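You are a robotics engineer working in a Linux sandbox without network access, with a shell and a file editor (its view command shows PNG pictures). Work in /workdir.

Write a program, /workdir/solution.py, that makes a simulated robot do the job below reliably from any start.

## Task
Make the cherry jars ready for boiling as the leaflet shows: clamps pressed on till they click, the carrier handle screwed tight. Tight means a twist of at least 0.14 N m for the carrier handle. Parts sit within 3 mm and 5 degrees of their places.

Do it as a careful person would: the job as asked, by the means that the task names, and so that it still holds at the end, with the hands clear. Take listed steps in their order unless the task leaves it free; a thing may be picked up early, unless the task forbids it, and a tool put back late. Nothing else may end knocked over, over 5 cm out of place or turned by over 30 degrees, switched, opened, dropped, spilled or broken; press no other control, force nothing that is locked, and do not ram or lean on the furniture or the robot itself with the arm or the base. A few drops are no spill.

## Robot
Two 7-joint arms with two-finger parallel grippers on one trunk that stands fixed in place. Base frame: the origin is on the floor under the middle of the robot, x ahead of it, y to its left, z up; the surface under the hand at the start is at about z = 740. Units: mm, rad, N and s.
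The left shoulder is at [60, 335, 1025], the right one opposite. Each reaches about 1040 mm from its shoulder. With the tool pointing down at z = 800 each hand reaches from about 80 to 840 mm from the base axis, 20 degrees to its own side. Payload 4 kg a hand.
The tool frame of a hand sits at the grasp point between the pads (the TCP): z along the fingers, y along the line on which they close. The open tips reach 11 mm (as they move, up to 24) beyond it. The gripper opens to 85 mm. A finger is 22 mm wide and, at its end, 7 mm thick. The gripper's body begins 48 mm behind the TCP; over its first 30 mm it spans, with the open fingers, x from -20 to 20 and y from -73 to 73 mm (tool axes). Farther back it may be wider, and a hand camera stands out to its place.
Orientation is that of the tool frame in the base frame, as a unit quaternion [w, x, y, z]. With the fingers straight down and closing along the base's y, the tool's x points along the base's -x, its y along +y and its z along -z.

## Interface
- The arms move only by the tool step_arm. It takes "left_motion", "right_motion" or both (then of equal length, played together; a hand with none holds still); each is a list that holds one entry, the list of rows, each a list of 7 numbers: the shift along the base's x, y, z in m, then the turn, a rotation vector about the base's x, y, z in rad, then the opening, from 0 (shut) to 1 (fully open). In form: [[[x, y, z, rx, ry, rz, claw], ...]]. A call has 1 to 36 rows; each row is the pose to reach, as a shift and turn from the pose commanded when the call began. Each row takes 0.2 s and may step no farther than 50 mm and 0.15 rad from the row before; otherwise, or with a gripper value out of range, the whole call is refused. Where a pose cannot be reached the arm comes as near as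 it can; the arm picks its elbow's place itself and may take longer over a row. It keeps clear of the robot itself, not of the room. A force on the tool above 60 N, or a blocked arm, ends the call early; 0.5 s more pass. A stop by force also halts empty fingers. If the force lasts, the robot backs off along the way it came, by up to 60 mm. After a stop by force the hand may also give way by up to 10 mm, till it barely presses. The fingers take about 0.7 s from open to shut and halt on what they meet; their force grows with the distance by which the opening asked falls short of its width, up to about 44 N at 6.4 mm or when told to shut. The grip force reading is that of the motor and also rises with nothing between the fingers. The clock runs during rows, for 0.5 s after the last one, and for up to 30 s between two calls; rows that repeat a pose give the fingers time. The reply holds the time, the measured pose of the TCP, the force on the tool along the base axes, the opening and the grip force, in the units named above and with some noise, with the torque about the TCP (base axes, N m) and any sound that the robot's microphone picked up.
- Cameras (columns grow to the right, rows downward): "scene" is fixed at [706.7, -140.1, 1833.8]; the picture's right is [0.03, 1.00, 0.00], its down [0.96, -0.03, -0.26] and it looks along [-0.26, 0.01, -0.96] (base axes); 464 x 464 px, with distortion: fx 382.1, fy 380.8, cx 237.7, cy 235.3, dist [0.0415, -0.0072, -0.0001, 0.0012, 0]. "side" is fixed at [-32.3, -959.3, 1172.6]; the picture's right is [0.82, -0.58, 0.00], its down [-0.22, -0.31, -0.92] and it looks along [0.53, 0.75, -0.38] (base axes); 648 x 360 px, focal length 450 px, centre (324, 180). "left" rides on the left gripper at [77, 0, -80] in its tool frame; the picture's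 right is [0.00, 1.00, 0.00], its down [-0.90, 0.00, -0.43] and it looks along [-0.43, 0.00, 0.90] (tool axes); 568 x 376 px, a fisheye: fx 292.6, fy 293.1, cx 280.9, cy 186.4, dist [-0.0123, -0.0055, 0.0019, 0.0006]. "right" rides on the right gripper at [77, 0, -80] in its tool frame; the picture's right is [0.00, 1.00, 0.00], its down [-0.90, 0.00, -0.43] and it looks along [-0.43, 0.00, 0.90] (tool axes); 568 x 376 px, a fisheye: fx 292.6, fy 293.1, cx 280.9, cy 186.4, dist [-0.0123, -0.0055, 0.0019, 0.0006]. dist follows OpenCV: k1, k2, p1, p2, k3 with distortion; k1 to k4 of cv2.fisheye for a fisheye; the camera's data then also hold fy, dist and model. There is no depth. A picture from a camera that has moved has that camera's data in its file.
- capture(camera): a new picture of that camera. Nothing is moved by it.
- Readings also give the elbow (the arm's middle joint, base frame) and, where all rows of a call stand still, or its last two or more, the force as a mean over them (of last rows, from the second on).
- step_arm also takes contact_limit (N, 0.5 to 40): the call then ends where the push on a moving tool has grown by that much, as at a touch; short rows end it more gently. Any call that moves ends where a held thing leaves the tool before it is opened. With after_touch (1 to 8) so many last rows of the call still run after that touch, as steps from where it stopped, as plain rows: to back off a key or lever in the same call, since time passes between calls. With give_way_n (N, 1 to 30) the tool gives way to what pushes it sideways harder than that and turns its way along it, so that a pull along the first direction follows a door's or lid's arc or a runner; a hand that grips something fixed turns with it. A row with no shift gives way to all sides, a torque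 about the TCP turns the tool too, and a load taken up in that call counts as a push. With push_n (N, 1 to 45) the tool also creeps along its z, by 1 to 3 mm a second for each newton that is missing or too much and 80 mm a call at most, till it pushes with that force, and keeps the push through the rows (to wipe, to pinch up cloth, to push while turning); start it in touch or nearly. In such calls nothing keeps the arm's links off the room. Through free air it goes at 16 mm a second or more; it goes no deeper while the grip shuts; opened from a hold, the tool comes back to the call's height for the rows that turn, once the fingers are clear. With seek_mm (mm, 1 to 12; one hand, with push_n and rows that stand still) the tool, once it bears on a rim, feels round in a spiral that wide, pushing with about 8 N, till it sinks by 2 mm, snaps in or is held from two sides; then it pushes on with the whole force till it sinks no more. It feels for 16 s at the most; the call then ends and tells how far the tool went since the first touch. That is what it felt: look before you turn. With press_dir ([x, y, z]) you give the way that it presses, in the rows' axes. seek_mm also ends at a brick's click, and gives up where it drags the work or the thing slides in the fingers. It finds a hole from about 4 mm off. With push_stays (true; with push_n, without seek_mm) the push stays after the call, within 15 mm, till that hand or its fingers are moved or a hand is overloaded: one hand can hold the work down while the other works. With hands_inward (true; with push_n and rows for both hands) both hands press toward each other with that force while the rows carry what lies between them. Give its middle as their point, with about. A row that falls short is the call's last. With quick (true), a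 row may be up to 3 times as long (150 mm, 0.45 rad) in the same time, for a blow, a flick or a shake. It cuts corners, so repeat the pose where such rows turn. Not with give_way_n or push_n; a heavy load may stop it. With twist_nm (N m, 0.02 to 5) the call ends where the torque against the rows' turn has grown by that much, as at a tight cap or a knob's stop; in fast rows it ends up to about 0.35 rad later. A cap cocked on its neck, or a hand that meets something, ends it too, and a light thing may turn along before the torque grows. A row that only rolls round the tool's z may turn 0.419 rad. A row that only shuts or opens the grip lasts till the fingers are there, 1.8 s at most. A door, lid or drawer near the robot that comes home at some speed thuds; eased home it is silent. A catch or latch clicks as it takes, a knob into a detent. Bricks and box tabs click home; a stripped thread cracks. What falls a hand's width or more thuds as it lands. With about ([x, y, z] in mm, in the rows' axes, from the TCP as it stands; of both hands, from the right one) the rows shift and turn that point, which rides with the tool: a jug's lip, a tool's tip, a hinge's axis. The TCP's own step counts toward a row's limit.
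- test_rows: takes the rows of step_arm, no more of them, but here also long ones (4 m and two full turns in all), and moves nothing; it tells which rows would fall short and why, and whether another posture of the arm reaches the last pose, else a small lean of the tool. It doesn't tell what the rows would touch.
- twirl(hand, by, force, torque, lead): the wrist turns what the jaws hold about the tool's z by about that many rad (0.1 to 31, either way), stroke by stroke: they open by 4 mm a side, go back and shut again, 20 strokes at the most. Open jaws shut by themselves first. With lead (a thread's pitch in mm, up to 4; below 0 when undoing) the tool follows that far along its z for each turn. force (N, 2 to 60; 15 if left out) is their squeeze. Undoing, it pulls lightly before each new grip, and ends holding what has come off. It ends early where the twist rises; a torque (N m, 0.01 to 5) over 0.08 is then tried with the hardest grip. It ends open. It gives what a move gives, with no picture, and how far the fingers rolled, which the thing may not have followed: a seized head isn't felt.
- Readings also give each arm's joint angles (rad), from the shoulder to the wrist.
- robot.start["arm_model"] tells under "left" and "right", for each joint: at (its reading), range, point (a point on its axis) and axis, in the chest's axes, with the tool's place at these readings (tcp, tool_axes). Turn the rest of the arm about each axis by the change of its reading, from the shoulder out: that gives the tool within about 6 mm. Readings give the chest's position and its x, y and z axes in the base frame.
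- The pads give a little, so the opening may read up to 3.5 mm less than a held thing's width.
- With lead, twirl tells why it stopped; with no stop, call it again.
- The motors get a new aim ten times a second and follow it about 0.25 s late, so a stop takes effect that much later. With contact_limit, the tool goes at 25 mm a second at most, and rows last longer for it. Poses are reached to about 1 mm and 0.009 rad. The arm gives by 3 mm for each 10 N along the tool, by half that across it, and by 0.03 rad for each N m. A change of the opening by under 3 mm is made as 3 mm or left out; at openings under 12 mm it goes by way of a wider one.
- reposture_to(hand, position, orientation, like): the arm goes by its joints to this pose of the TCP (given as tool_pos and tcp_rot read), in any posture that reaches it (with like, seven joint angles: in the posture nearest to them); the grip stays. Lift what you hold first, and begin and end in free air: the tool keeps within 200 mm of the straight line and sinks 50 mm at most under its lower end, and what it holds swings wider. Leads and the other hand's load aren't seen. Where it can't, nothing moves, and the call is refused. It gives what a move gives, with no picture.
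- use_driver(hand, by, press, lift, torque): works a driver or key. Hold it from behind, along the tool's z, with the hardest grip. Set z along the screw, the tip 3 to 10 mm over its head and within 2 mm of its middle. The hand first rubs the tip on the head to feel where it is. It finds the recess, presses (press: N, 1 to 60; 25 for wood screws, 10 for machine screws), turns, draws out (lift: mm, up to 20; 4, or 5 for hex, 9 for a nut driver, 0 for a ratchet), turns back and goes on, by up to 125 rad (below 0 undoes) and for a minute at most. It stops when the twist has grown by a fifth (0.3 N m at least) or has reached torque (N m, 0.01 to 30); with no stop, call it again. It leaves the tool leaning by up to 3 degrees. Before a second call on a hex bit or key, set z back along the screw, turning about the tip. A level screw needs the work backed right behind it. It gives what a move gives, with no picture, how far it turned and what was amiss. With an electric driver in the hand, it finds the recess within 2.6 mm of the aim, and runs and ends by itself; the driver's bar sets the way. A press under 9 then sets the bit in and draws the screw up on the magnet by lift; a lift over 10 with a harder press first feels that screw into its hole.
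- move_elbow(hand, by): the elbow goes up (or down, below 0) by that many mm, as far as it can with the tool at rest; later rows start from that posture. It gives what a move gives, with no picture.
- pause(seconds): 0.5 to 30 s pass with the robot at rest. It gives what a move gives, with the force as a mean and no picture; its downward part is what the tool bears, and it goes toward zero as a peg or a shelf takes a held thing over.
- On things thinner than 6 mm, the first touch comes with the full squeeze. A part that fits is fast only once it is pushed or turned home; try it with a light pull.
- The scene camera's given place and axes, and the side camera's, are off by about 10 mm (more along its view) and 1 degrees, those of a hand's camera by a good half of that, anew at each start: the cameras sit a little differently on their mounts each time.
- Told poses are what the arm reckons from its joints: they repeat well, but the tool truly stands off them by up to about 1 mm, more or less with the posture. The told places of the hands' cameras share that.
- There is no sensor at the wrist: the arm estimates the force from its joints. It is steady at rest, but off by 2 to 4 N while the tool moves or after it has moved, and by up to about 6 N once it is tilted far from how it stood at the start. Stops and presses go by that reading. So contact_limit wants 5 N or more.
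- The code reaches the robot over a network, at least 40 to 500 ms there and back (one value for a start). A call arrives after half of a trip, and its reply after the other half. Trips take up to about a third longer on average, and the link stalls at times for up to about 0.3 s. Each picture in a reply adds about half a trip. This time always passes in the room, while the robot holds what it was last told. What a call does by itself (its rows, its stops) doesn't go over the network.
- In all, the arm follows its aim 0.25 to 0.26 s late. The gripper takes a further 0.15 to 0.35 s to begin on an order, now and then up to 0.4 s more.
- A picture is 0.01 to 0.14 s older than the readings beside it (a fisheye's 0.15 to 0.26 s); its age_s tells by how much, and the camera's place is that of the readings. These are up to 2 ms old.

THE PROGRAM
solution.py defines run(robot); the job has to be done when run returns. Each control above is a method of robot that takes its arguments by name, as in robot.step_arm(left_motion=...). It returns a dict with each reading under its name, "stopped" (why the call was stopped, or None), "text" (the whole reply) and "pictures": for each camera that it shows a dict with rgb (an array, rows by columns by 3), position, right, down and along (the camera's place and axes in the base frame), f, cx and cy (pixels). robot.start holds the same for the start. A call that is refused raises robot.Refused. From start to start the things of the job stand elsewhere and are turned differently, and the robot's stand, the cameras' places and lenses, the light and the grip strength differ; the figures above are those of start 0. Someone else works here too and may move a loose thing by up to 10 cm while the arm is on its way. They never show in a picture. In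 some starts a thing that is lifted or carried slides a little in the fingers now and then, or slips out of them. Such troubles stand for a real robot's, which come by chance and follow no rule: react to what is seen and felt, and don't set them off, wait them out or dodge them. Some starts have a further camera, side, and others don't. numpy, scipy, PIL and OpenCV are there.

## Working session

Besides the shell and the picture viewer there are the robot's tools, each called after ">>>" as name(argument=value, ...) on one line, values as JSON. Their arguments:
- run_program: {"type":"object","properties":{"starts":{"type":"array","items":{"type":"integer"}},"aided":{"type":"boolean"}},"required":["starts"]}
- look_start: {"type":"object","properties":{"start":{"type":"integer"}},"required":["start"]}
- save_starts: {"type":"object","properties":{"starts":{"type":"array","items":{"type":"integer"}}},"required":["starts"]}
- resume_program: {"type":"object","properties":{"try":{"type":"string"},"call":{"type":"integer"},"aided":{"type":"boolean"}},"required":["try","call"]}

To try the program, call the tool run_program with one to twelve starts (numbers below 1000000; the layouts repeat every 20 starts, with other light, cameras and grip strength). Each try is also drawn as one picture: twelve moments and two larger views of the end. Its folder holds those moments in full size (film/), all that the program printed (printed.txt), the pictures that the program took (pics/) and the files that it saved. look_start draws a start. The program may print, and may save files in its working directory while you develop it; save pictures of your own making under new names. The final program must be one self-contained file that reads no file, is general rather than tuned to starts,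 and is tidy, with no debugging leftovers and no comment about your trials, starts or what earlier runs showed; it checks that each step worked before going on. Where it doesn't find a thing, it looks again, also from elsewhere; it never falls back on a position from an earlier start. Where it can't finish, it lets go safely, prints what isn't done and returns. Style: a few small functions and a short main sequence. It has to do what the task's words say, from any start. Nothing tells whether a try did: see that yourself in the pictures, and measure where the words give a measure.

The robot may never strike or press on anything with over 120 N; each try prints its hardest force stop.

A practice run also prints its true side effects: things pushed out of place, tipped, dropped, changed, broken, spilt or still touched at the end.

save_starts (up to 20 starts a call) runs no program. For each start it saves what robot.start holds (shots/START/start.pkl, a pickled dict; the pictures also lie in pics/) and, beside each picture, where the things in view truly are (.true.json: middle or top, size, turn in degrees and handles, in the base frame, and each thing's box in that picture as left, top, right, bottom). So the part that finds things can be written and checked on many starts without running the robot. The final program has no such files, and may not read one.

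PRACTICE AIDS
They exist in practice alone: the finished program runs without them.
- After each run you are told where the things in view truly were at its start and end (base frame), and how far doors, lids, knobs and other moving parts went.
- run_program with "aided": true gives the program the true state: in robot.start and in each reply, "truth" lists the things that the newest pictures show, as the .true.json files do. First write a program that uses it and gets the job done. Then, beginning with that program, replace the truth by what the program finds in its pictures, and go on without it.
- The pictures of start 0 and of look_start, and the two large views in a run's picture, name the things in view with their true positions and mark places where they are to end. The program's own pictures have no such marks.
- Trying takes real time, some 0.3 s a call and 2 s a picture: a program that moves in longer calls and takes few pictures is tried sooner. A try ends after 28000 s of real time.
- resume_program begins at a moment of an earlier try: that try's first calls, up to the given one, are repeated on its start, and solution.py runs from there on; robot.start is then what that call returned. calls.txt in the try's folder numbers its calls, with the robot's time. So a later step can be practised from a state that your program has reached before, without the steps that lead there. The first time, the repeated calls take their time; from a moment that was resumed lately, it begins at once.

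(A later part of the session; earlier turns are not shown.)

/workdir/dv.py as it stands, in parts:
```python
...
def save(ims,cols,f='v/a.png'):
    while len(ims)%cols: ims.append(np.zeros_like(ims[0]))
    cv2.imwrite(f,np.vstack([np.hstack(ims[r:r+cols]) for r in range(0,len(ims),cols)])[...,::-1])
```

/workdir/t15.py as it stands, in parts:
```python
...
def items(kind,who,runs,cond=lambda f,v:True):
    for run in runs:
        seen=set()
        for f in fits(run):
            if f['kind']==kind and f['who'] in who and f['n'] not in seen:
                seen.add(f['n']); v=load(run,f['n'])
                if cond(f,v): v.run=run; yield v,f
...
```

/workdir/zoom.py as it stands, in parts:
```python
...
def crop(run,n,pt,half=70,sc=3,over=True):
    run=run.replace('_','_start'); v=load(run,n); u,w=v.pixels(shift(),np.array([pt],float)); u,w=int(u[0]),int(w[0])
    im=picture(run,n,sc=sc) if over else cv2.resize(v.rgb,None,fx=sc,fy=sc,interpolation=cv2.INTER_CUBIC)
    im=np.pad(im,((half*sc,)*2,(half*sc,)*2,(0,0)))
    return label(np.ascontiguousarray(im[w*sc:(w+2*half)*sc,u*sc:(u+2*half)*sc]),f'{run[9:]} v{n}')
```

>>> run_program(starts=[108,110,111,112,113,114,115,116,117,118,119,123])

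```text
start 108: the program ran to its end; ended at 1011 s after 525 calls; force stops 0; side effects: none; picture: runs/039_start108/film.png
truly, at the start (base frame, mm): jar carrier middle [727.0, -284.0, 754.0], turned 8.0 degrees; cherry jar middle [523.0, -4.0, 781.0], turned 144.0 degrees; rubber ring middle [610.0, -491.0, 763.0], turned -96.0 degrees; glass lid middle [448.0, -299.0, 745.0], turned 106.0 degrees; cherry jar middle [653.0, 43.0, 781.0], turned -143.0 degrees; rubber ring middle [600.0, -580.0, 763.0], turned -96.0 degrees; glass lid middle [465.0, -137.0, 745.0], turned 139.0 degrees; cherry jar middle [556.0, -194.0, 781.0], turned -173.0 degrees; rubber ring middle [590.0, -670.0, 763.0], turned -96.0 degrees; glass lid middle [470.0, 268.0, 745.0], turned -74.0 degrees; thermometer middle [770.0, -614.0, 798.0], turned -77.0 degrees; spring clamp middle [456.0, -411.0, 747.0], turned -72.0 degrees; spring clamp middle [569.0, -114.0, 747.0], turned -2.0 degrees; spring clamp middle [731.0, 164.0, 747.0], turned 129.0 degrees; carrier handle middle [489.0, -559.0, 753.0], turned -178.0 degrees
truly, at the end (base frame, mm): jar carrier middle [727.0, -284.0, 754.0], turned 8.0 degrees; cherry jar middle [677.0, -324.0, 791.0], turned -69.0 degrees; rubber ring middle [792.0, -310.0, 827.0], turned 68.0 degrees; glass lid middle [786.0, -308.0, 834.0], turned -154.0 degrees; cherry jar middle [718.0, -221.0, 791.0], turned 179.0 degrees; rubber ring middle [712.0, -219.0, 827.0], turned -112.0 degrees; glass lid middle [718.0, -222.0, 834.0], turned -60.0 degrees; cherry jar middle [787.0, -308.0, 791.0], turned 122.0 degrees; rubber ring middle [672.0, -323.0, 827.0], turned -112.0 degrees; glass lid middle [677.0, -325.0,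 834.0], turned -18.0 degrees; thermometer middle [726.0, -284.0, 883.0], turned -8.0 degrees; spring clamp middle [718.0, -221.0, 835.0], turned -113.0 degrees; spring clamp middle [787.0, -308.0, 835.0], turned 67.0 degrees; spring clamp middle [677.0, -324.0, 835.0], turned -113.0 degrees; carrier handle middle [727.0, -284.0, 818.0], turned 178.0 degrees; holder block middle [761.0, -575.0, 757.0], turned -77.0 degrees
The jars are ready for boiling.

start 110: the program ran to its end; ended at 1068 s after 516 calls; force stops 0; side effects: none; picture: runs/039_start110/film.png
truly, at the start (base frame, mm): jar carrier middle [625.0, -271.0, 754.0], turned -97.0 degrees; cherry jar middle [523.0, 217.0, 781.0], turned 137.0 degrees; rubber ring middle [518.0, -501.0, 763.0], turned -90.0 degrees; glass lid middle [565.0, 87.0, 745.0], turned 47.0 degrees; cherry jar middle [718.0, -66.0, 781.0], turned -12.0 degrees; rubber ring middle [518.0, -591.0, 763.0], turned -90.0 degrees; glass lid middle [636.0, 254.0, 745.0], turned -106.0 degrees; cherry jar middle [707.0, 101.0, 781.0], turned -28.0 degrees; rubber ring middle [517.0, -681.0, 763.0], turned -90.0 degrees; glass lid middle [584.0, -49.0, 745.0], turned -142.0 degrees; thermometer middle [661.0, -550.0, 798.0], turned -73.0 degrees; spring clamp middle [454.0, -172.0, 747.0], turned -64.0 degrees; spring clamp middle [423.0, 120.0, 747.0], turned 44.0 degrees; spring clamp middle [445.0, -64.0, 747.0], turned 130.0 degrees; carrier handle middle [854.0, -448.0, 753.0], turned 6.0 degrees; holder block middle [650.0, -512.0, 757.0], turned -73.0 degrees
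truly, at the end (base frame, mm): jar carrier middle [625.0, -270.0, 754.0], turned -97.0 degrees; cherry jar middle [688.0, -279.0, 791.0], turned 101.0 degrees; rubber ring middle [599.0, -207.0, 827.0], turned -155.0 degrees; glass lid middle [587.0, -322.0, 834.0], turned 149.0 degrees; cherry jar middle [600.0, -212.0, 791.0], turned 46.0 degrees; rubber ring middle [590.0, -326.0, 827.0], turned 24.0 degrees; glass lid middle [687.0, -279.0, 834.0], turned 86.0 degrees; cherry jar middle [587.0, -321.0, 791.0], turned 44.0 degrees; rubber ring middle [689.0, -283.0, 827.0], turned 24.0 degrees; glass lid middle [601.0, -212.0, 834.0], turned -54.0 degrees; thermometer middle [625.0, -270.0, 883.0], turned 8.0 degrees; spring clamp middle [600.0, -212.0, 835.0], turned -157.0 degrees; spring clamp middle [688.0, -279.0, 835.0], turned 23.0 degrees; spring clamp middle [587.0, -321.0, 835.0], turned -156.0 degrees; carrier handle middle [625.0, -270.0, 818.0], turned 103.0 degrees; holder block middle [650.0, -512.0, 757.0], turned -73.0 degrees
The jars are ready for boiling.

start 111: the program ran to its end; ended at 1005 s after 541 calls; force stops 0; side effects: none; picture: runs/039_start111/film.png
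truly, at the start (base frame, mm): jar carrier middle [414.0, -240.0, 754.0], turned 179.0 degrees; cherry jar middle [668.0, -65.0, 781.0], turned 79.0 degrees; rubber ring middle [386.0, -492.0, 763.0], turned -67.0 degrees; glass lid middle [418.0, -53.0, 745.0], turned -6.0 degrees; cherry jar middle [528.0, -12.0, 781.0], turned -92.0 degrees; rubber ring middle [421.0, -575.0, 763.0], turned -67.0 degrees; glass lid middle [426.0, 78.0, 745.0], turned 53.0 degrees; cherry jar middle [580.0, 122.0, 781.0], turned 14.0 degrees; rubber ring middle [457.0, -657.0, 763.0], turned -67.0 degrees; glass lid middle [314.0, 258.0, 745.0], turned 119.0 degrees; thermometer middle [646.0, -512.0, 798.0], turned -76.0 degrees; spring clamp middle [300.0, -64.0, 747.0], turned -153.0 degrees; spring clamp middle [325.0, 123.0, 747.0], turned -63.0 degrees; spring clamp middle [561.0, 211.0, 747.0], turned 97.0 degrees; carrier handle middle [651.0, -261.0, 754.0], turned 134.0 degrees; holder block middle [636.0, -474.0, 757.0], turned -76.0 degrees
truly, at the end (base frame, mm): jar carrier middle [414.0, -239.0, 754.0], turned 179.0 degrees; cherry jar middle [469.0, -209.0, 791.0], turned 174.0 degrees; rubber ring middle [412.0, -307.0, 827.0], turned -1.0 degrees; glass lid middle [412.0, -301.0, 834.0], turned 149.0 degrees; cherry jar middle [412.0, -302.0, 791.0], turned -16.0 degrees; rubber ring middle [469.0, -203.0, 827.0], turned 179.0 degrees; glass lid middle [469.0, -210.0, 834.0], turned 175.0 degrees; cherry jar middle [358.0, -207.0, 791.0], turned 151.0 degrees; rubber ring middle [358.0, -201.0, 827.0], turned 179.0 degrees; glass lid middle [358.0, -207.0, 834.0], turned 77.0 degrees; thermometer middle [414.0, -240.0, 883.0], turned -77.0 degrees;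 spring clamp middle [412.0, -302.0, 835.0], turned 178.0 degrees; spring clamp middle [469.0, -209.0, 835.0], turned 178.0 degrees; spring clamp middle [358.0, -207.0, 835.0], turned 0.0 degrees; carrier handle middle [414.0, -239.0, 818.0], turned -177.0 degrees; holder block middle [636.0, -474.0, 757.0], turned -76.0 degrees
The jars are ready for boiling.

start 112: the program ran to its end; ended at 912 s after 485 calls; force stops 0; side effects: none; picture: runs/039_start112/film.png
truly, at the start (base frame, mm): jar carrier middle [678.0, -347.0, 754.0], turned 92.0 degrees; cherry jar middle [601.0, -177.0, 781.0], turned -127.0 degrees; rubber ring middle [398.0, -492.0, 763.0], turned -93.0 degrees; glass lid middle [349.0, -86.0, 745.0], turned 54.0 degrees; cherry jar middle [387.0, 134.0, 781.0], turned -155.0 degrees; rubber ring middle [394.0, -582.0, 763.0], turned -93.0 degrees; glass lid middle [333.0, 13.0, 745.0], turned -74.0 degrees; cherry jar middle [386.0, 248.0, 781.0], turned -165.0 degrees; rubber ring middle [389.0, -671.0, 763.0], turned -93.0 degrees; glass lid middle [485.0, 179.0, 745.0], turned 150.0 degrees; thermometer middle [601.0, -618.0, 798.0], turned -98.0 degrees; spring clamp middle [337.0, -200.0, 747.0], turned 53.0 degrees; spring clamp middle [548.0, -64.0, 747.0], turned -74.0 degrees; spring clamp middle [505.0, 98.0, 747.0], turned -173.0 degrees; carrier handle middle [473.0, -198.0, 753.0], turned 72.0 degrees; ring board middle [399.0, -582.0, 751.0], turned -93.0 degrees
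truly, at the end (base frame, mm): jar carrier middle [678.0, -347.0, 754.0], turned 92.0 degrees; cherry jar middle [712.0, -403.0, 791.0], turned -1.0 degrees; rubber ring middle [714.0, -407.0, 827.0], turned 32.0 degrees; glass lid middle [711.0, -404.0, 834.0], turned 102.0 degrees; cherry jar middle [709.0, -290.0, 791.0], turned 153.0 degrees; rubber ring middle [707.0, -285.0, 827.0], turned -148.0 degrees; glass lid middle [710.0, -290.0, 834.0], turned -70.0 degrees; cherry jar middle [614.0, -351.0, 791.0], turned 106.0 degrees; rubber ring middle [611.0, -346.0, 827.0], turned -148.0 degrees; glass lid middle [613.0, -351.0, 834.0], turned -160.0 degrees; thermometer middle [679.0, -348.0, 883.0], turned 31.0 degrees; spring clamp middle [709.0, -290.0, 835.0], turned -149.0 degrees; spring clamp middle [712.0, -403.0, 835.0], turned -147.0 degrees; spring clamp middle [614.0, -351.0, 835.0], turned -148.0 degrees; carrier handle middle [678.0, -347.0, 818.0], turned 113.0 degrees; preserving jar middle [910.0, -390.0, 796.0], turned -83.0 degrees
The jars are ready for boiling.

start 113: the program ran to its end; ended at 1483 s after 903 calls; force stops 0; side effects: none; picture: runs/039_start113/film.png
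truly, at the start (base frame, mm): jar carrier middle [482.0, -248.0, 754.0], turned 92.0 degrees; cherry jar middle [460.0, 238.0, 781.0], turned -121.0 degrees; rubber ring middle [302.0, -331.0, 763.0], turned -97.0 degrees; glass lid middle [353.0, -39.0, 745.0], turned 146.0 degrees; cherry jar middle [582.0, 92.0, 781.0], turned -45.0 degrees; rubber ring middle [290.0, -420.0, 763.0], turned -97.0 degrees; glass lid middle [296.0, 134.0, 745.0], turned -123.0 degrees; cherry jar middle [580.0, -25.0, 781.0], turned 101.0 degrees; rubber ring middle [278.0, -509.0, 763.0], turned -97.0 degrees; glass lid middle [477.0, 32.0, 745.0], turned 31.0 degrees; thermometer middle [490.0, -534.0, 798.0], turned -91.0 degrees; spring clamp middle [225.0, -74.0, 747.0], turned -126.0 degrees; spring clamp middle [369.0, 281.0, 747.0], turned 98.0 degrees; spring clamp middle [386.0, 113.0, 747.0], turned -114.0 degrees; carrier handle middle [683.0, -360.0, 754.0], turned 178.0 degrees; holder block middle [491.0, -494.0, 757.0], turned -91.0 degrees
truly, at the end (base frame, mm): jar carrier middle [482.0, -248.0, 754.0], turned 92.0 degrees; cherry jar middle [417.0, -251.0, 791.0], turned 19.0 degrees; rubber ring middle [517.0, -308.0, 827.0], turned 31.0 degrees; glass lid middle [514.0, -303.0, 834.0], turned 76.0 degrees; cherry jar middle [513.0, -191.0, 791.0], turned 64.0 degrees; rubber ring middle [510.0, -188.0, 827.0], turned -147.0 degrees; glass lid middle [417.0, -250.0, 834.0], turned -148.0 degrees; cherry jar middle [515.0, -302.0, 791.0], turned -93.0 degrees; rubber ring middle [415.0, -246.0, 827.0], turned -148.0 degrees; glass lid middle [513.0, -191.0, 834.0], turned 99.0 degrees; thermometer middle [482.0, -248.0, 883.0], turned 32.0 degrees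; spring clamp middle [515.0, -302.0, 835.0], turned -148.0 degrees; spring clamp middle [417.0, -251.0, 835.0], turned -148.0 degrees; spring clamp middle [513.0, -191.0, 835.0], turned -148.0 degrees; carrier handle middle [482.0, -248.0, 818.0], turned 83.0 degrees; holder block middle [491.0, -494.0, 757.0], turned -91.0 degrees
Setback: the handle is not where it was.
Setback: the right hand was stopped in row 3 (right hand): the held thing left the tool; the commanded pose is now the measured one.
Setback: the right hand was stopped in row 3 (right hand): the held thing left the tool; the commanded pose is now the measured one.
Setback: the handle is not near where it was.
Setback: the handle is not near where it was.
The jars are ready for boiling.

start 114: the program ran to its end; ended at 1065 s after 638 calls; force stops 0; side effects: none; picture: runs/039_start114/film.png
truly, at the start (base frame, mm): jar carrier middle [540.0, -170.0, 754.0], turned -90.0 degrees; cherry jar middle [570.0, -15.0, 781.0], turned -170.0 degrees; rubber ring middle [439.0, -422.0, 763.0], turned -79.0 degrees; glass lid middle [576.0, 336.0, 745.0], turned 83.0 degrees; cherry jar middle [585.0, 92.0, 781.0], turned 174.0 degrees; rubber ring middle [456.0, -510.0, 763.0], turned -79.0 degrees; glass lid middle [694.0, 214.0, 745.0], turned -80.0 degrees; cherry jar middle [445.0, 47.0, 781.0], turned -126.0 degrees; rubber ring middle [473.0, -599.0, 763.0], turned -79.0 degrees; glass lid middle [364.0, 166.0, 745.0], turned 164.0 degrees; thermometer middle [754.0, -356.0, 798.0], turned -95.0 degrees; spring clamp middle [328.0, -49.0, 747.0], turned -61.0 degrees; spring clamp middle [500.0, 164.0, 747.0], turned -60.0 degrees; spring clamp middle [427.0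, -37.0, 747.0], turned 2.0 degrees; carrier handle middle [577.0, -342.0, 754.0], turned -116.0 degrees; holder block middle [757.0, -316.0, 757.0], turned -95.0 degrees
truly, at the end (base frame, mm): jar carrier middle [540.0, -172.0, 754.0], turned -90.0 degrees; cherry jar middle [507.0, -116.0, 791.0], turned -147.0 degrees; rubber ring middle [505.0, -112.0, 827.0], turned -150.0 degrees; glass lid middle [605.0, -172.0, 834.0], turned 35.0 degrees; cherry jar middle [604.0, -172.0, 791.0], turned -18.0 degrees; rubber ring middle [510.0, -231.0, 827.0], turned 28.0 degrees; glass lid middle [507.0, -226.0, 834.0], turned 147.0 degrees; cherry jar middle [507.0, -227.0, 791.0], turned -140.0 degrees; rubber ring middle [608.0, -177.0, 827.0], turned 30.0 degrees; glass lid middle [508.0, -117.0, 834.0], turned 122.0 degrees; thermometer middle [540.0, -171.0, 883.0], turned 4.0 degrees; spring clamp middle [507.0, -227.0, 835.0], turned 30.0 degrees; spring clamp middle [604.0, -172.0, 835.0], turned 30.0 degrees; spring clamp middle [507.0, -116.0, 835.0], turned 30.0 degrees; carrier handle middle [540.0, -172.0, 818.0], turned 32.0 degrees; holder block middle [757.0, -316.0, 757.0], turned -95.0 degrees
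Setback: the handle does not go into its place.
The jars are ready for boiling.

start 115: the program ran to its end; ended at 910 s after 480 calls; force stops 0; side effects: none; picture: runs/039_start115/film.png
truly, at the start (base frame, mm): jar carrier middle [526.0, -287.0, 754.0], turned 81.0 degrees; cherry jar middle [418.0, 95.0, 781.0], turned -144.0 degrees; rubber ring middle [337.0, -495.0, 763.0], turned -75.0 degrees; glass lid middle [623.0, 116.0, 745.0], turned -5.0 degrees; cherry jar middle [548.0, -100.0, 781.0], turned -47.0 degrees; rubber ring middle [361.0, -582.0, 763.0], turned -75.0 degrees; glass lid middle [626.0, 1.0, 745.0], turned -17.0 degrees; cherry jar middle [472.0, 227.0, 781.0], turned 145.0 degrees; rubber ring middle [385.0, -668.0, 763.0], turned -75.0 degrees; glass lid middle [340.0, -115.0, 745.0], turned -168.0 degrees; thermometer middle [609.0, -611.0, 798.0], turned -86.0 degrees; spring clamp middle [363.0, -205.0, 747.0], turned 99.0 degrees; spring clamp middle [446.0, -116.0, 747.0], turned 165.0 degrees; spring clamp middle [371.0, 223.0, 747.0], turned -32.0 degrees; carrier handle middle [297.0, -336.0, 754.0], turned -135.0 degrees; leaflet middle [844.0, 46.0, 873.0], turned -89.0 degrees
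truly, at the end (base frame, mm): jar carrier middle [526.0, -287.0, 754.0], turned 81.0 degrees; cherry jar middle [568.0, -238.0, 791.0], turned -63.0 degrees; rubber ring middle [549.0, -351.0, 827.0], turned 21.0 degrees; glass lid middle [461.0, -277.0, 834.0], turned 49.0 degrees; cherry jar middle [548.0, -347.0, 791.0], turned 63.0 degrees; rubber ring middle [565.0, -233.0, 827.0], turned -160.0 degrees; glass lid middle [568.0, -238.0, 834.0], turned 169.0 degrees; cherry jar middle [462.0, -278.0, 791.0], turned -116.0 degrees; rubber ring middle [461.0, -273.0, 827.0], turned -160.0 degrees; glass lid middle [548.0, -347.0, 834.0], turned -148.0 degrees; thermometer middle [526.0, -287.0, 883.0], turned -84.0 degrees; spring clamp middle [568.0, -238.0, 835.0], turned 20.0 degrees; spring clamp middle [548.0, -347.0, 835.0], turned -159.0 degrees; spring clamp middle [462.0, -278.0, 835.0], turned -159.0 degrees; carrier handle middle [526.0, -287.0, 818.0], turned -166.0 degrees; holder block middle [606.0, -571.0, 757.0], turned -86.0 degrees
The jars are ready for boiling.

start 116: the program ran to its end; ended at 1009 s after 536 calls; force stops 0; side effects: none; picture: runs/039_start116/film.png
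truly, at the start (base frame, mm): jar carrier middle [565.0, -214.0, 754.0], turned -83.0 degrees; cherry jar middle [377.0, -131.0, 781.0], turned 156.0 degrees; rubber ring middle [517.0, -418.0, 763.0], turned -81.0 degrees; glass lid middle [469.0, -18.0, 745.0], turned -8.0 degrees; cherry jar middle [618.0, 64.0, 781.0], turned -165.0 degrees; rubber ring middle [531.0, -507.0, 763.0], turned -81.0 degrees; glass lid middle [504.0, 98.0, 745.0], turned -78.0 degrees; cherry jar middle [659.0, 232.0, 781.0], turned -94.0 degrees; rubber ring middle [545.0, -596.0, 763.0], turned -81.0 degrees; glass lid middle [421.0, 323.0, 745.0], turned -60.0 degrees; thermometer middle [726.0, -475.0, 798.0], turned -90.0 degrees; spring clamp middle [348.0, 22.0, 747.0], turned -92.0 degrees; spring clamp middle [529.0, 200.0, 747.0], turned -31.0 degrees; spring clamp middle [418.0, 204.0, 747.0], turned 45.0 degrees; carrier handle middle [388.0, -385.0, 753.0], turned -73.0 degrees; holder block middle [726.0, -435.0, 757.0], turned -90.0 degrees
truly, at the end (base frame, mm): jar carrier middle [565.0, -214.0, 754.0], turned -83.0 degrees; cherry jar middle [527.0, -162.0, 791.0], turned -59.0 degrees; rubber ring middle [523.0, -158.0, 827.0], turned -143.0 degrees; glass lid middle [528.0, -162.0, 834.0], turned -28.0 degrees; cherry jar middle [541.0, -272.0, 791.0], turned -109.0 degrees; rubber ring middle [544.0, -276.0, 827.0], turned 38.0 degrees; glass lid middle [541.0, -272.0, 834.0], turned -98.0 degrees; cherry jar middle [629.0, -206.0, 791.0], turned -71.0 degrees; rubber ring middle [632.0, -210.0, 827.0], turned 38.0 degrees; glass lid middle [628.0, -207.0, 834.0], turned 41.0 degrees; thermometer middle [565.0, -215.0, 883.0], turned 23.0 degrees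; spring clamp middle [527.0, -162.0, 835.0], turned 37.0 degrees; spring clamp middle [541.0, -272.0, 835.0], turned 37.0 degrees; spring clamp middle [629.0, -206.0, 835.0], turned -142.0 degrees; carrier handle middle [565.0, -214.0, 818.0], turned -122.0 degrees; holder block middle [726.0, -435.0, 757.0], turned -90.0 degrees
The jars are ready for boiling.

start 117: the program ran to its end; ended at 964 s after 539 calls; force stops 0; side effects: none; picture: runs/039_start117/film.png
truly, at the start (base frame, mm): jar carrier middle [461.0, -256.0, 754.0], turned -101.0 degrees; cherry jar middle [641.0, -276.0, 781.0], turned -104.0 degrees; rubber ring middle [382.0, -495.0, 763.0], turned -83.0 degrees; glass lid middle [289.0, -191.0, 745.0], turned -86.0 degrees; cherry jar middle [660.0, -169.0, 781.0], turned -95.0 degrees; rubber ring middle [393.0, -585.0, 763.0], turned -83.0 degrees; glass lid middle [328.0, 233.0, 745.0], turned 134.0 degrees; cherry jar middle [503.0, 244.0, 781.0], turned -53.0 degrees; rubber ring middle [404.0, -674.0, 763.0], turned -83.0 degrees; glass lid middle [627.0, 128.0, 745.0], turned -159.0 degrees; thermometer middle [544.0, -520.0, 798.0], turned -101.0 degrees; spring clamp middle [596.0, -28.0, 747.0], turned -56.0 degrees; spring clamp middle [379.0, 24.0, 747.0], turned -121.0 degrees; spring clamp middle [425.0, 119.0, 747.0], turned -145.0 degrees; carrier handle middle [753.0, -339.0, 753.0], turned -133.0 degrees; holder block middle [552.0, -481.0, 757.0], turned -101.0 degrees
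truly, at the end (base frame, mm): jar carrier middle [461.0, -256.0, 754.0], turned -101.0 degrees; cherry jar middle [439.0, -195.0, 791.0], turned 83.0 degrees; rubber ring middle [438.0, -189.0, 827.0], turned -161.0 degrees; glass lid middle [439.0, -194.0, 834.0], turned 172.0 degrees; cherry jar middle [420.0, -303.0, 791.0], turned -102.0 degrees; rubber ring middle [422.0, -308.0, 827.0], turned 21.0 degrees; glass lid middle [525.0, -268.0, 834.0], turned 82.0 degrees; cherry jar middle [525.0, -268.0, 791.0], turned -50.0 degrees; rubber ring middle [527.0, -273.0, 827.0], turned 19.0 degrees; glass lid middle [420.0, -303.0, 834.0], turned 72.0 degrees; thermometer middle [462.0, -256.0, 883.0], turned -71.0 degrees; spring clamp middle [420.0, -303.0, 835.0], turned 20.0 degrees; spring clamp middle [439.0, -195.0, 835.0], turned 19.0 degrees; spring clamp middle [525.0, -268.0, 835.0], turned 19.0 degrees; carrier handle middle [461.0, -256.0, 818.0], turned -7.0 degrees; holder block middle [551.0, -481.0, 757.0], turned -102.0 degrees
The jars are ready for boiling.

start 118: the program ran to its end; ended at 914 s after 493 calls; force stops 0; side effects: none; picture: runs/039_start118/film.png
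truly, at the start (base frame, mm): jar carrier middle [632.0, -213.0, 754.0], turned -163.0 degrees; cherry jar middle [706.0, -25.0, 781.0], turned -121.0 degrees; rubber ring middle [501.0, -458.0, 763.0], turned -104.0 degrees; glass lid middle [467.0, 4.0, 745.0], turned -90.0 degrees; cherry jar middle [612.0, -14.0, 781.0], turned -83.0 degrees; rubber ring middle [479.0, -545.0, 763.0], turned -104.0 degrees; glass lid middle [495.0, 211.0, 745.0], turned 84.0 degrees; cherry jar middle [712.0, 217.0, 781.0], turned 135.0 degrees; rubber ring middle [457.0, -632.0, 763.0], turned -104.0 degrees; glass lid middle [498.0, 102.0, 745.0], turned -117.0 degrees; thermometer middle [654.0, -540.0, 798.0], turned -97.0 degrees; spring clamp middle [421.0, -78.0, 747.0], turned 26.0 degrees; spring clamp middle [388.0, 78.0, 747.0], turned 115.0 degrees; spring clamp middle [621.0, 78.0, 747.0], turned 163.0 degrees; carrier handle middle [775.0, -430.0, 754.0], turned 0.0 degrees
truly, at the end (base frame, mm): jar carrier middle [632.0, -213.0, 754.0], turned -163.0 degrees; cherry jar middle [651.0, -274.0, 791.0], turned 83.0 degrees; rubber ring middle [652.0, -279.0, 827.0], turned 17.0 degrees; glass lid middle [652.0, -275.0, 834.0], turned 65.0 degrees; cherry jar middle [674.0, -167.0, 791.0], turned -69.0 degrees; rubber ring middle [672.0, -161.0, 827.0], turned -161.0 degrees; glass lid middle [570.0, -199.0, 834.0], turned -61.0 degrees; cherry jar middle [570.0, -198.0, 791.0], turned 15.0 degrees; rubber ring middle [568.0, -193.0, 827.0], turned -162.0 degrees; glass lid middle [674.0, -167.0, 834.0], turned 69.0 degrees; thermometer middle [632.0, -212.0, 883.0], turned 108.0 degrees; spring clamp middle [651.0, -274.0, 835.0], turned 17.0 degrees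; spring clamp middle [570.0, -198.0, 835.0], turned -163.0 degrees; spring clamp middle [674.0, -167.0, 835.0], turned -162.0 degrees; carrier handle middle [632.0, -213.0, 818.0], turned -49.0 degrees; holder block middle [659.0, -500.0, 757.0], turned -97.0 degrees
The jars are ready for boiling.

start 119: the program ran to its end; ended at 905 s after 475 calls; force stops 0; side effects: none; picture: runs/039_start119/film.png
truly, at the start (base frame, mm): jar carrier middle [509.0, -176.0, 754.0], turned -96.0 degrees; cherry jar middle [481.0, -10.0, 781.0], turned 85.0 degrees; rubber ring middle [483.0, -379.0, 763.0], turned -108.0 degrees; glass lid middle [644.0, 25.0, 745.0], turned -157.0 degrees; cherry jar middle [515.0, 131.0, 781.0], turned 54.0 degrees; rubber ring middle [456.0, -464.0, 763.0], turned -108.0 degrees; glass lid middle [323.0, -169.0, 745.0], turned 73.0 degrees; cherry jar middle [678.0, 136.0, 781.0], turned -137.0 degrees; rubber ring middle [428.0, -550.0, 763.0], turned -108.0 degrees; glass lid middle [394.0, 125.0, 745.0], turned -23.0 degrees; thermometer middle [627.0, -441.0, 798.0], turned -89.0 degrees; spring clamp middle [326.0, -51.0, 747.0], turned -74.0 degrees; spring clamp middle [276.0, 47.0, 747.0], turned 51.0 degrees; spring clamp middle [393.0, 218.0, 747.0], turned 5.0 degrees; carrier handle middle [311.0, -311.0, 754.0], turned 175.0 degrees; leaflet middle [851.0, 61.0, 873.0], turned -89.0 degrees
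truly, at the end (base frame, mm): jar carrier middle [510.0, -176.0, 754.0], turned -96.0 degrees; cherry jar middle [484.0, -116.0, 791.0], turned 124.0 degrees; rubber ring middle [482.0, -111.0, 827.0], turned -157.0 degrees; glass lid middle [471.0, -228.0, 834.0], turned 19.0 degrees; cherry jar middle [472.0, -228.0, 791.0], turned 14.0 degrees; rubber ring middle [473.0, -233.0, 827.0], turned 24.0 degrees; glass lid middle [484.0, -116.0, 834.0], turned -9.0 degrees; cherry jar middle [572.0, -183.0, 791.0], turned -106.0 degrees; rubber ring middle [574.0, -188.0, 827.0], turned 24.0 degrees; glass lid middle [571.0, -183.0, 834.0], turned 45.0 degrees; thermometer middle [510.0, -177.0, 883.0], turned 23.0 degrees; spring clamp middle [484.0, -116.0, 835.0], turned 23.0 degrees; spring clamp middle [472.0, -228.0, 835.0], turned -156.0 degrees; spring clamp middle [572.0, -183.0, 835.0], turned 24.0 degrees; carrier handle middle [510.0, -176.0, 818.0], turned -134.0 degrees; holder block middle [626.0, -401.0, 757.0], turned -89.0 degrees
The jars are ready for boiling.

start 123: the program ran to its end; ended at 1137 s after 551 calls; force stops 0; side effects: none; picture: runs/039_start123/film.png
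truly, at the start (base frame, mm): jar carrier middle [500.0, -285.0, 754.0], turned 86.0 degrees; cherry jar middle [576.0, -86.0, 781.0], turned 102.0 degrees; rubber ring middle [383.0, -488.0, 763.0], turned -94.0 degrees; glass lid middle [271.0, -45.0, 745.0], turned -30.0 degrees; cherry jar middle [500.0, 27.0, 781.0], turned 105.0 degrees; rubber ring middle [377.0, -578.0, 763.0], turned -94.0 degrees; glass lid middle [447.0, -93.0, 745.0], turned -122.0 degrees; cherry jar middle [525.0, 153.0, 781.0], turned 174.0 degrees; rubber ring middle [372.0, -668.0, 763.0], turned -94.0 degrees; glass lid middle [344.0, 162.0, 745.0], turned 1.0 degrees; thermometer middle [528.0, -600.0, 798.0], turned -71.0 degrees; spring clamp middle [281.0, -304.0, 747.0], turned 172.0 degrees; spring clamp middle [387.0, 55.0, 747.0], turned -47.0 degrees; spring clamp middle [340.0, -135.0, 747.0], turned -176.0 degrees; carrier handle middle [598.0, -435.0, 754.0], turned -118.0 degrees; leaflet middle [798.0, 20.0, 873.0], turned -90.0 degrees
truly, at the end (base frame, mm): jar carrier middle [500.0, -285.0, 754.0], turned 86.0 degrees; cherry jar middle [528.0, -341.0, 791.0], turned -135.0 degrees; rubber ring middle [531.0, -346.0, 827.0], turned 27.0 degrees; glass lid middle [535.0, -232.0, 834.0], turned -76.0 degrees; cherry jar middle [536.0, -232.0, 791.0], turned 147.0 degrees; rubber ring middle [533.0, -227.0, 827.0], turned -153.0 degrees; glass lid middle [528.0, -340.0, 834.0], turned -13.0 degrees; cherry jar middle [437.0, -281.0, 791.0], turned -111.0 degrees; rubber ring middle [435.0, -275.0, 827.0], turned -153.0 degrees; glass lid middle [436.0, -281.0, 834.0], turned -15.0 degrees; thermometer middle [500.0, -285.0, 883.0], turned -13.0 degrees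; spring clamp middle [528.0, -341.0, 835.0], turned -154.0 degrees; spring clamp middle [437.0, -281.0, 835.0], turned -153.0 degrees; spring clamp middle [536.0, -232.0, 835.0], turned -154.0 degrees; carrier handle middle [500.0, -285.0, 818.0], turned 137.0 degrees; holder block middle [515.0, -562.0, 757.0], turned -71.0 degrees
The jars are ready for boiling.
```

View /workdir/runs/039_start113/film.png

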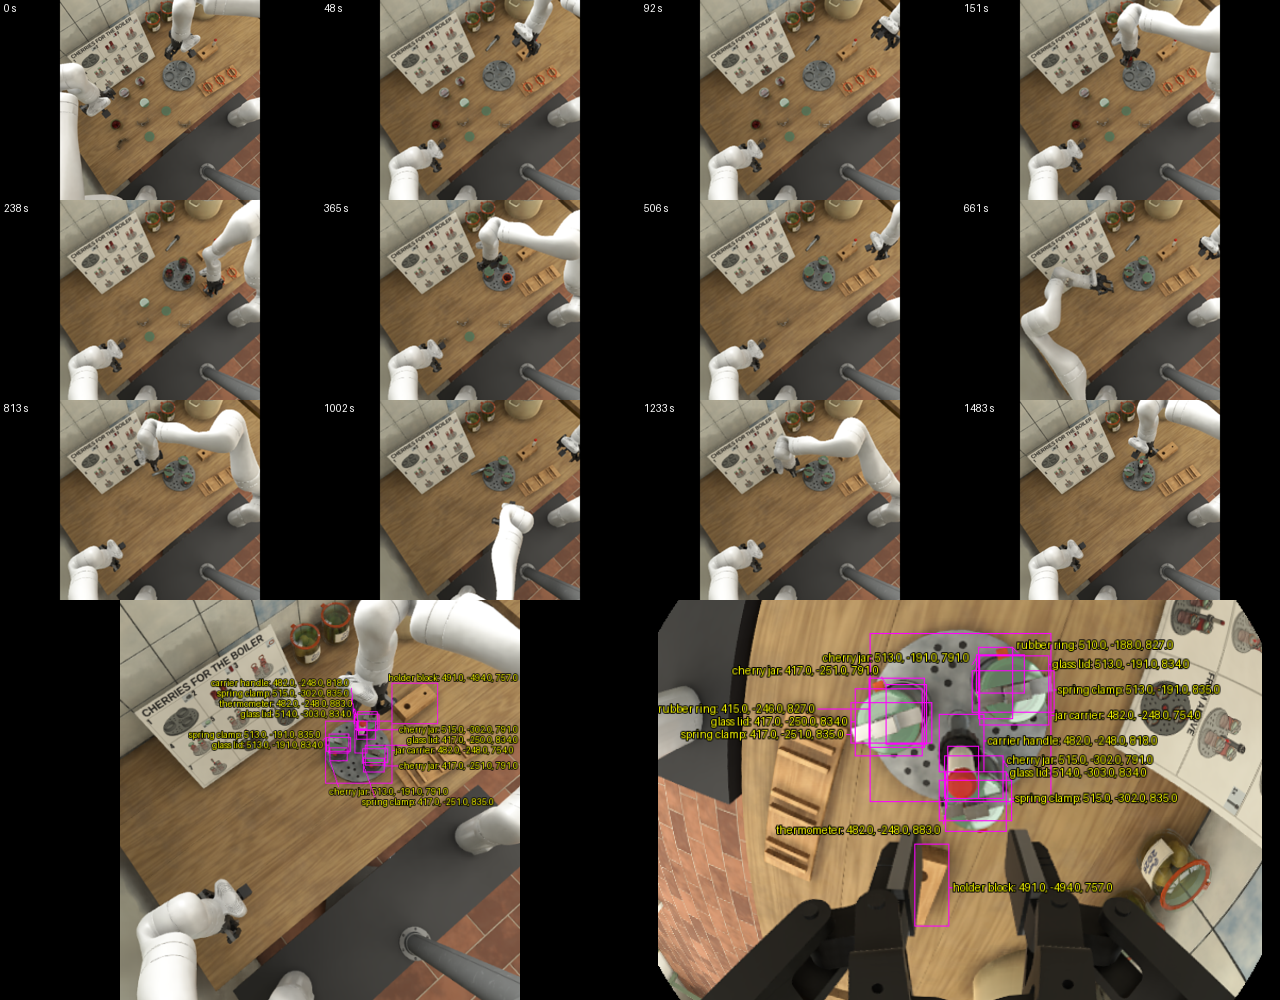

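View /workdir/runs/039_start114/film.png

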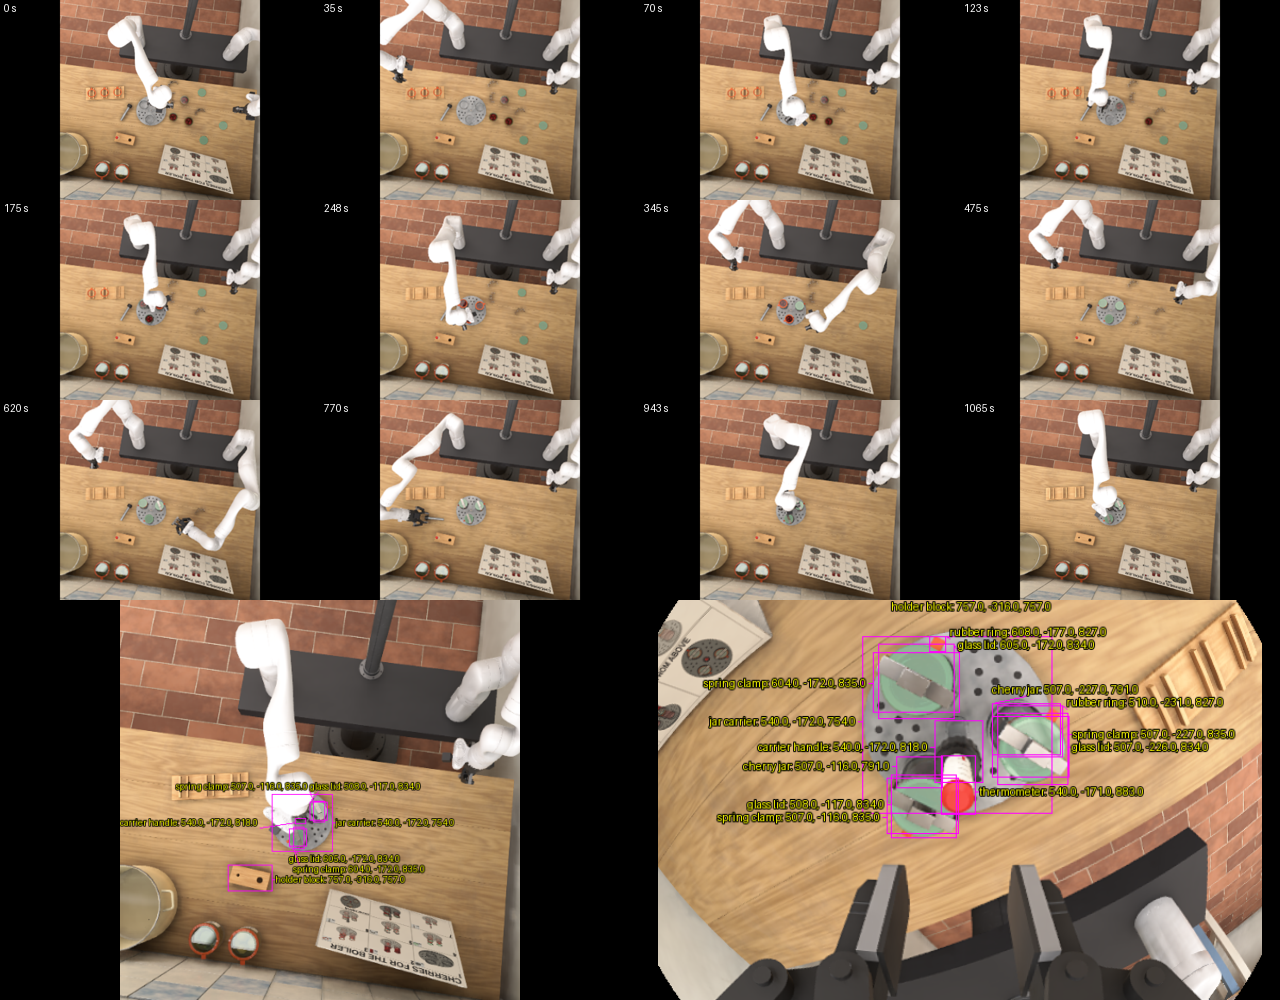

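```bash
cd /workdir && ls runs/039_start113 runs/039_start113/film; python - <<'E'
import numpy as np
# end truths as reported: carrier (x,y,yaw), jars, rings (x,y,yaw), lids, clamps (x,y,yaw), handle, thermometer
R={108:((727,-284,8),[(677,-324),(718,-221),(787,-308)],[(792,-310,68),(712,-219,-112),(672,-323,-112)],[(786,-308),(718,-222),(677,-325)],[(718,-221,-113),(787,-308,67),(677,-324,-113)],(727,-284),(726,-284)),
110:((625,-270,-97),[(688,-279),(600,-212),(587,-321)],[(599,-207,-155),(590,-326,24),(689,-283,24)],[(587,-322),(687,-279),(601,-212)],[(600,-212,-157),(688,-279,23),(587,-321,-156)],(625,-270),(625,-270)),
111:((414,-239,179),[(469,-209),(412,-302),(358,-207)],[(412,-307,-1),(469,-203,179),(358,-201,179)],[(412,-301),(469,-210),(358,-207)],[(412,-302,178),(469,-209,178),(358,-207,0)],(414,-239),(414,-240)),
112:((678,-347,92),[(712,-403),(709,-290),(614,-351)],[(714,-407,32),(707,-285,-148),(611,-346,-148)],[(711,-404),(710,-290),(613,-351)],[(709,-290,-149),(712,-403,-147),(614,-351,-148)],(678,-347),(679,-348)),
113:((482,-248,92),[(417,-251),(513,-191),(515,-302)],[(517,-308,31),(510,-188,-147),(415,-246,-148)],[(514,-303),(417,-250),(513,-191)],[(515,-302,-148),(417,-251,-148),(513,-191,-148)],(482,-248),(482,-248)),
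114:((540,-172,-90),[(507,-116),(604,-172),(507,-227)],[(505,-112,-150),(510,-231,28),(608,-177,30)],[(605,-172),(507,-226),(508,-117)],[(507,-227,30),(604,-172,30),(507,-116,30)],(540,-172),(540,-171)),
115:((526,-287,81),[(568,-238),(548,-347),(462,-278)],[(549,-351,21),(565,-233,-160),(461,-273,-160)],[(461,-277),(568,-238),(548,-347)],[(568,-238,20),(548,-347,-159),(462,-278,-159)],(526,-287),(526,-287)),
116:((565,-214,-83),[(527,-162),(541,-272),(629,-206)],[(523,-158,-143),(544,-276,38),(632,-210,38)],[(528,-162),(541,-272),(628,-207)],[(527,-162,37),(541,-272,37),(629,-206,-142)],(565,-214),(565,-215)),
117:((461,-256,-101),[(439,-195),(420,-303),(525,-268)],[(438,-189,-161),(422,-308,21),(527,-273,19)],[(439,-194),(525,-268),(420,-303)],[(420,-303,20),(439,-195,19),(525,-268,19)],(461,-256),(462,-256)),
118:((632,-213,-163),[(651,-274),(674,-167),(570,-198)],[(652,-279,17),(672,-161,-161),(568,-193,-162)],[(652,-275),(570,-199),(674,-167)],[(651,-274,17),(570,-198,-163),(674,-167,-162)],(632,-213),(632,-212)),
119:((510,-176,-96),[(484,-116),(472,-228),(572,-183)],[(482,-111,-157),(473,-233,24),(574,-188,24)],[(471,-228),(484,-116),(571,-183)],[(484,-116,23),(472,-228,-156),(572,-183,24)],(510,-176),(510,-177)),
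123:((500,-285,86),[(528,-341),(536,-232),(437,-281)],[(531,-346,27),(533,-227,-153),(435,-275,-153)],[(535,-232),(528,-340),(436,-281)],[(528,-341,-154),(437,-281,-153),(536,-232,-154)],(500,-285),(500,-285))}
u=lambda a:np.array([np.cos(np.radians(a)),np.sin(np.radians(a))])
for k,(c,J,Rg,L,C,h,t) in R.items():
    cups=np.array([np.array(c[:2])+64*u(c[2]+a) for a in (90,210,330)]); J=np.array(J,float)
    d=lambda p,S:np.linalg.norm(S-np.array(p[:2]),axis=1).min()
    print(k,'jar %.1f'%max(d(j,cups) for j in J),'ring %.1f'%max(d(np.array(r[:2])-5.3*u(r[2]-90),J) for r in Rg),'lid %.1f'%max(d(l,J) for l in L),'clamp %.1f'%max(d(x,J) for x in C),
      'yaw',max(abs((x[2]-c[2]+30)%60-30) for x in Rg+C),'handle/thermo %.1f'%max(d(h,np.array([c[:2]])),d(t,np.array([c[:2]]))))
E
cmp <(cat src/[a-f]_*.py) solution.py && echo "solution.py is the plain final build"
```

```text
runs/039_start113:
calls.txt
film
film.png
pics
printed.txt
solution.py

runs/039_start113/film:
00_0s.png
01_48s.png
02_92s.png
03_151s.png
04_238s.png
05_365s.png
06_506s.png
07_661s.png
08_813s.png
09_1002s.png
10_1233s.png
11_1483s.png
108 jar 0.7 ring 1.1 lid 1.0 clamp 0.0 yaw 1 handle/thermo 1.0
110 jar 1.3 ring 1.4 lid 1.0 clamp 0.0 yaw 2 handle/thermo 0.0
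111 jar 1.5 ring 0.7 lid 1.0 clamp 0.0 yaw 1 handle/thermo 1.0
112 jar 1.8 ring 1.0 lid 1.4 clamp 0.0 yaw 1 handle/thermo 1.4
113 jar 1.3 ring 1.6 lid 1.4 clamp 0.0 yaw 1 handle/thermo 0.0
114 jar 1.2 ring 1.4 lid 1.4 clamp 0.0 yaw 2 handle/thermo 1.0
115 jar 1.9 ring 1.3 lid 1.4 clamp 0.0 yaw 1 handle/thermo 0.0
116 jar 1.4 ring 0.8 lid 1.4 clamp 0.0 yaw 1 handle/thermo 1.0
117 jar 1.6 ring 1.2 lid 1.0 clamp 0.0 yaw 2 handle/thermo 1.0
118 jar 1.8 ring 1.0 lid 1.4 clamp 0.0 yaw 2 handle/thermo 1.0
119 jar 1.7 ring 1.2 lid 1.0 clamp 0.0 yaw 1 handle/thermo 1.0
123 jar 1.5 ring 1.3 lid 1.0 clamp 0.0 yaw 1 handle/thermo 0.0
solution.py is the plain final build
```

```bash
cd /workdir && python - <<'E'
from PIL import Image
ims=[Image.open(f'runs/039_start113/film/{n}.png') for n in ('07_661s','08_813s','09_1002s','10_1233s')]
w,h=ims[0].size; o=Image.new('RGB',(4*400,400))
for i,m in enumerate(ims): o.paste(m.crop((int(.42*w),int(.12*h),int(.8*w),int(.5*h))).resize((400,400),Image.LANCZOS),(400*i,0))
o.save('v/h113.png')
E
cat runs/039_start113/printed.txt | cut -c1-130
```

```text
Setback: the handle is not where it was.
Setback: the right hand was stopped in row 3 (right hand): the held thing left the tool; the commanded pose is now the measured on
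Setback: the right hand was stopped in row 3 (right hand): the held thing left the tool; the commanded pose is now the measured on
Setback: the handle is not near where it was.
Setback: the handle is not near where it was.
The jars are ready for boiling.
```

View /workdir/v/h113.png

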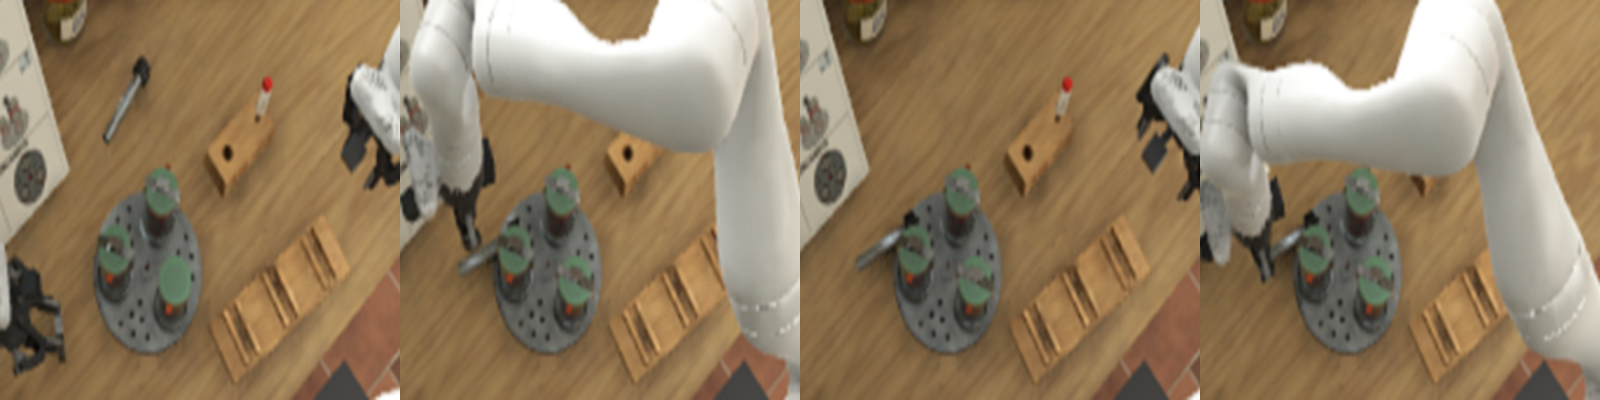

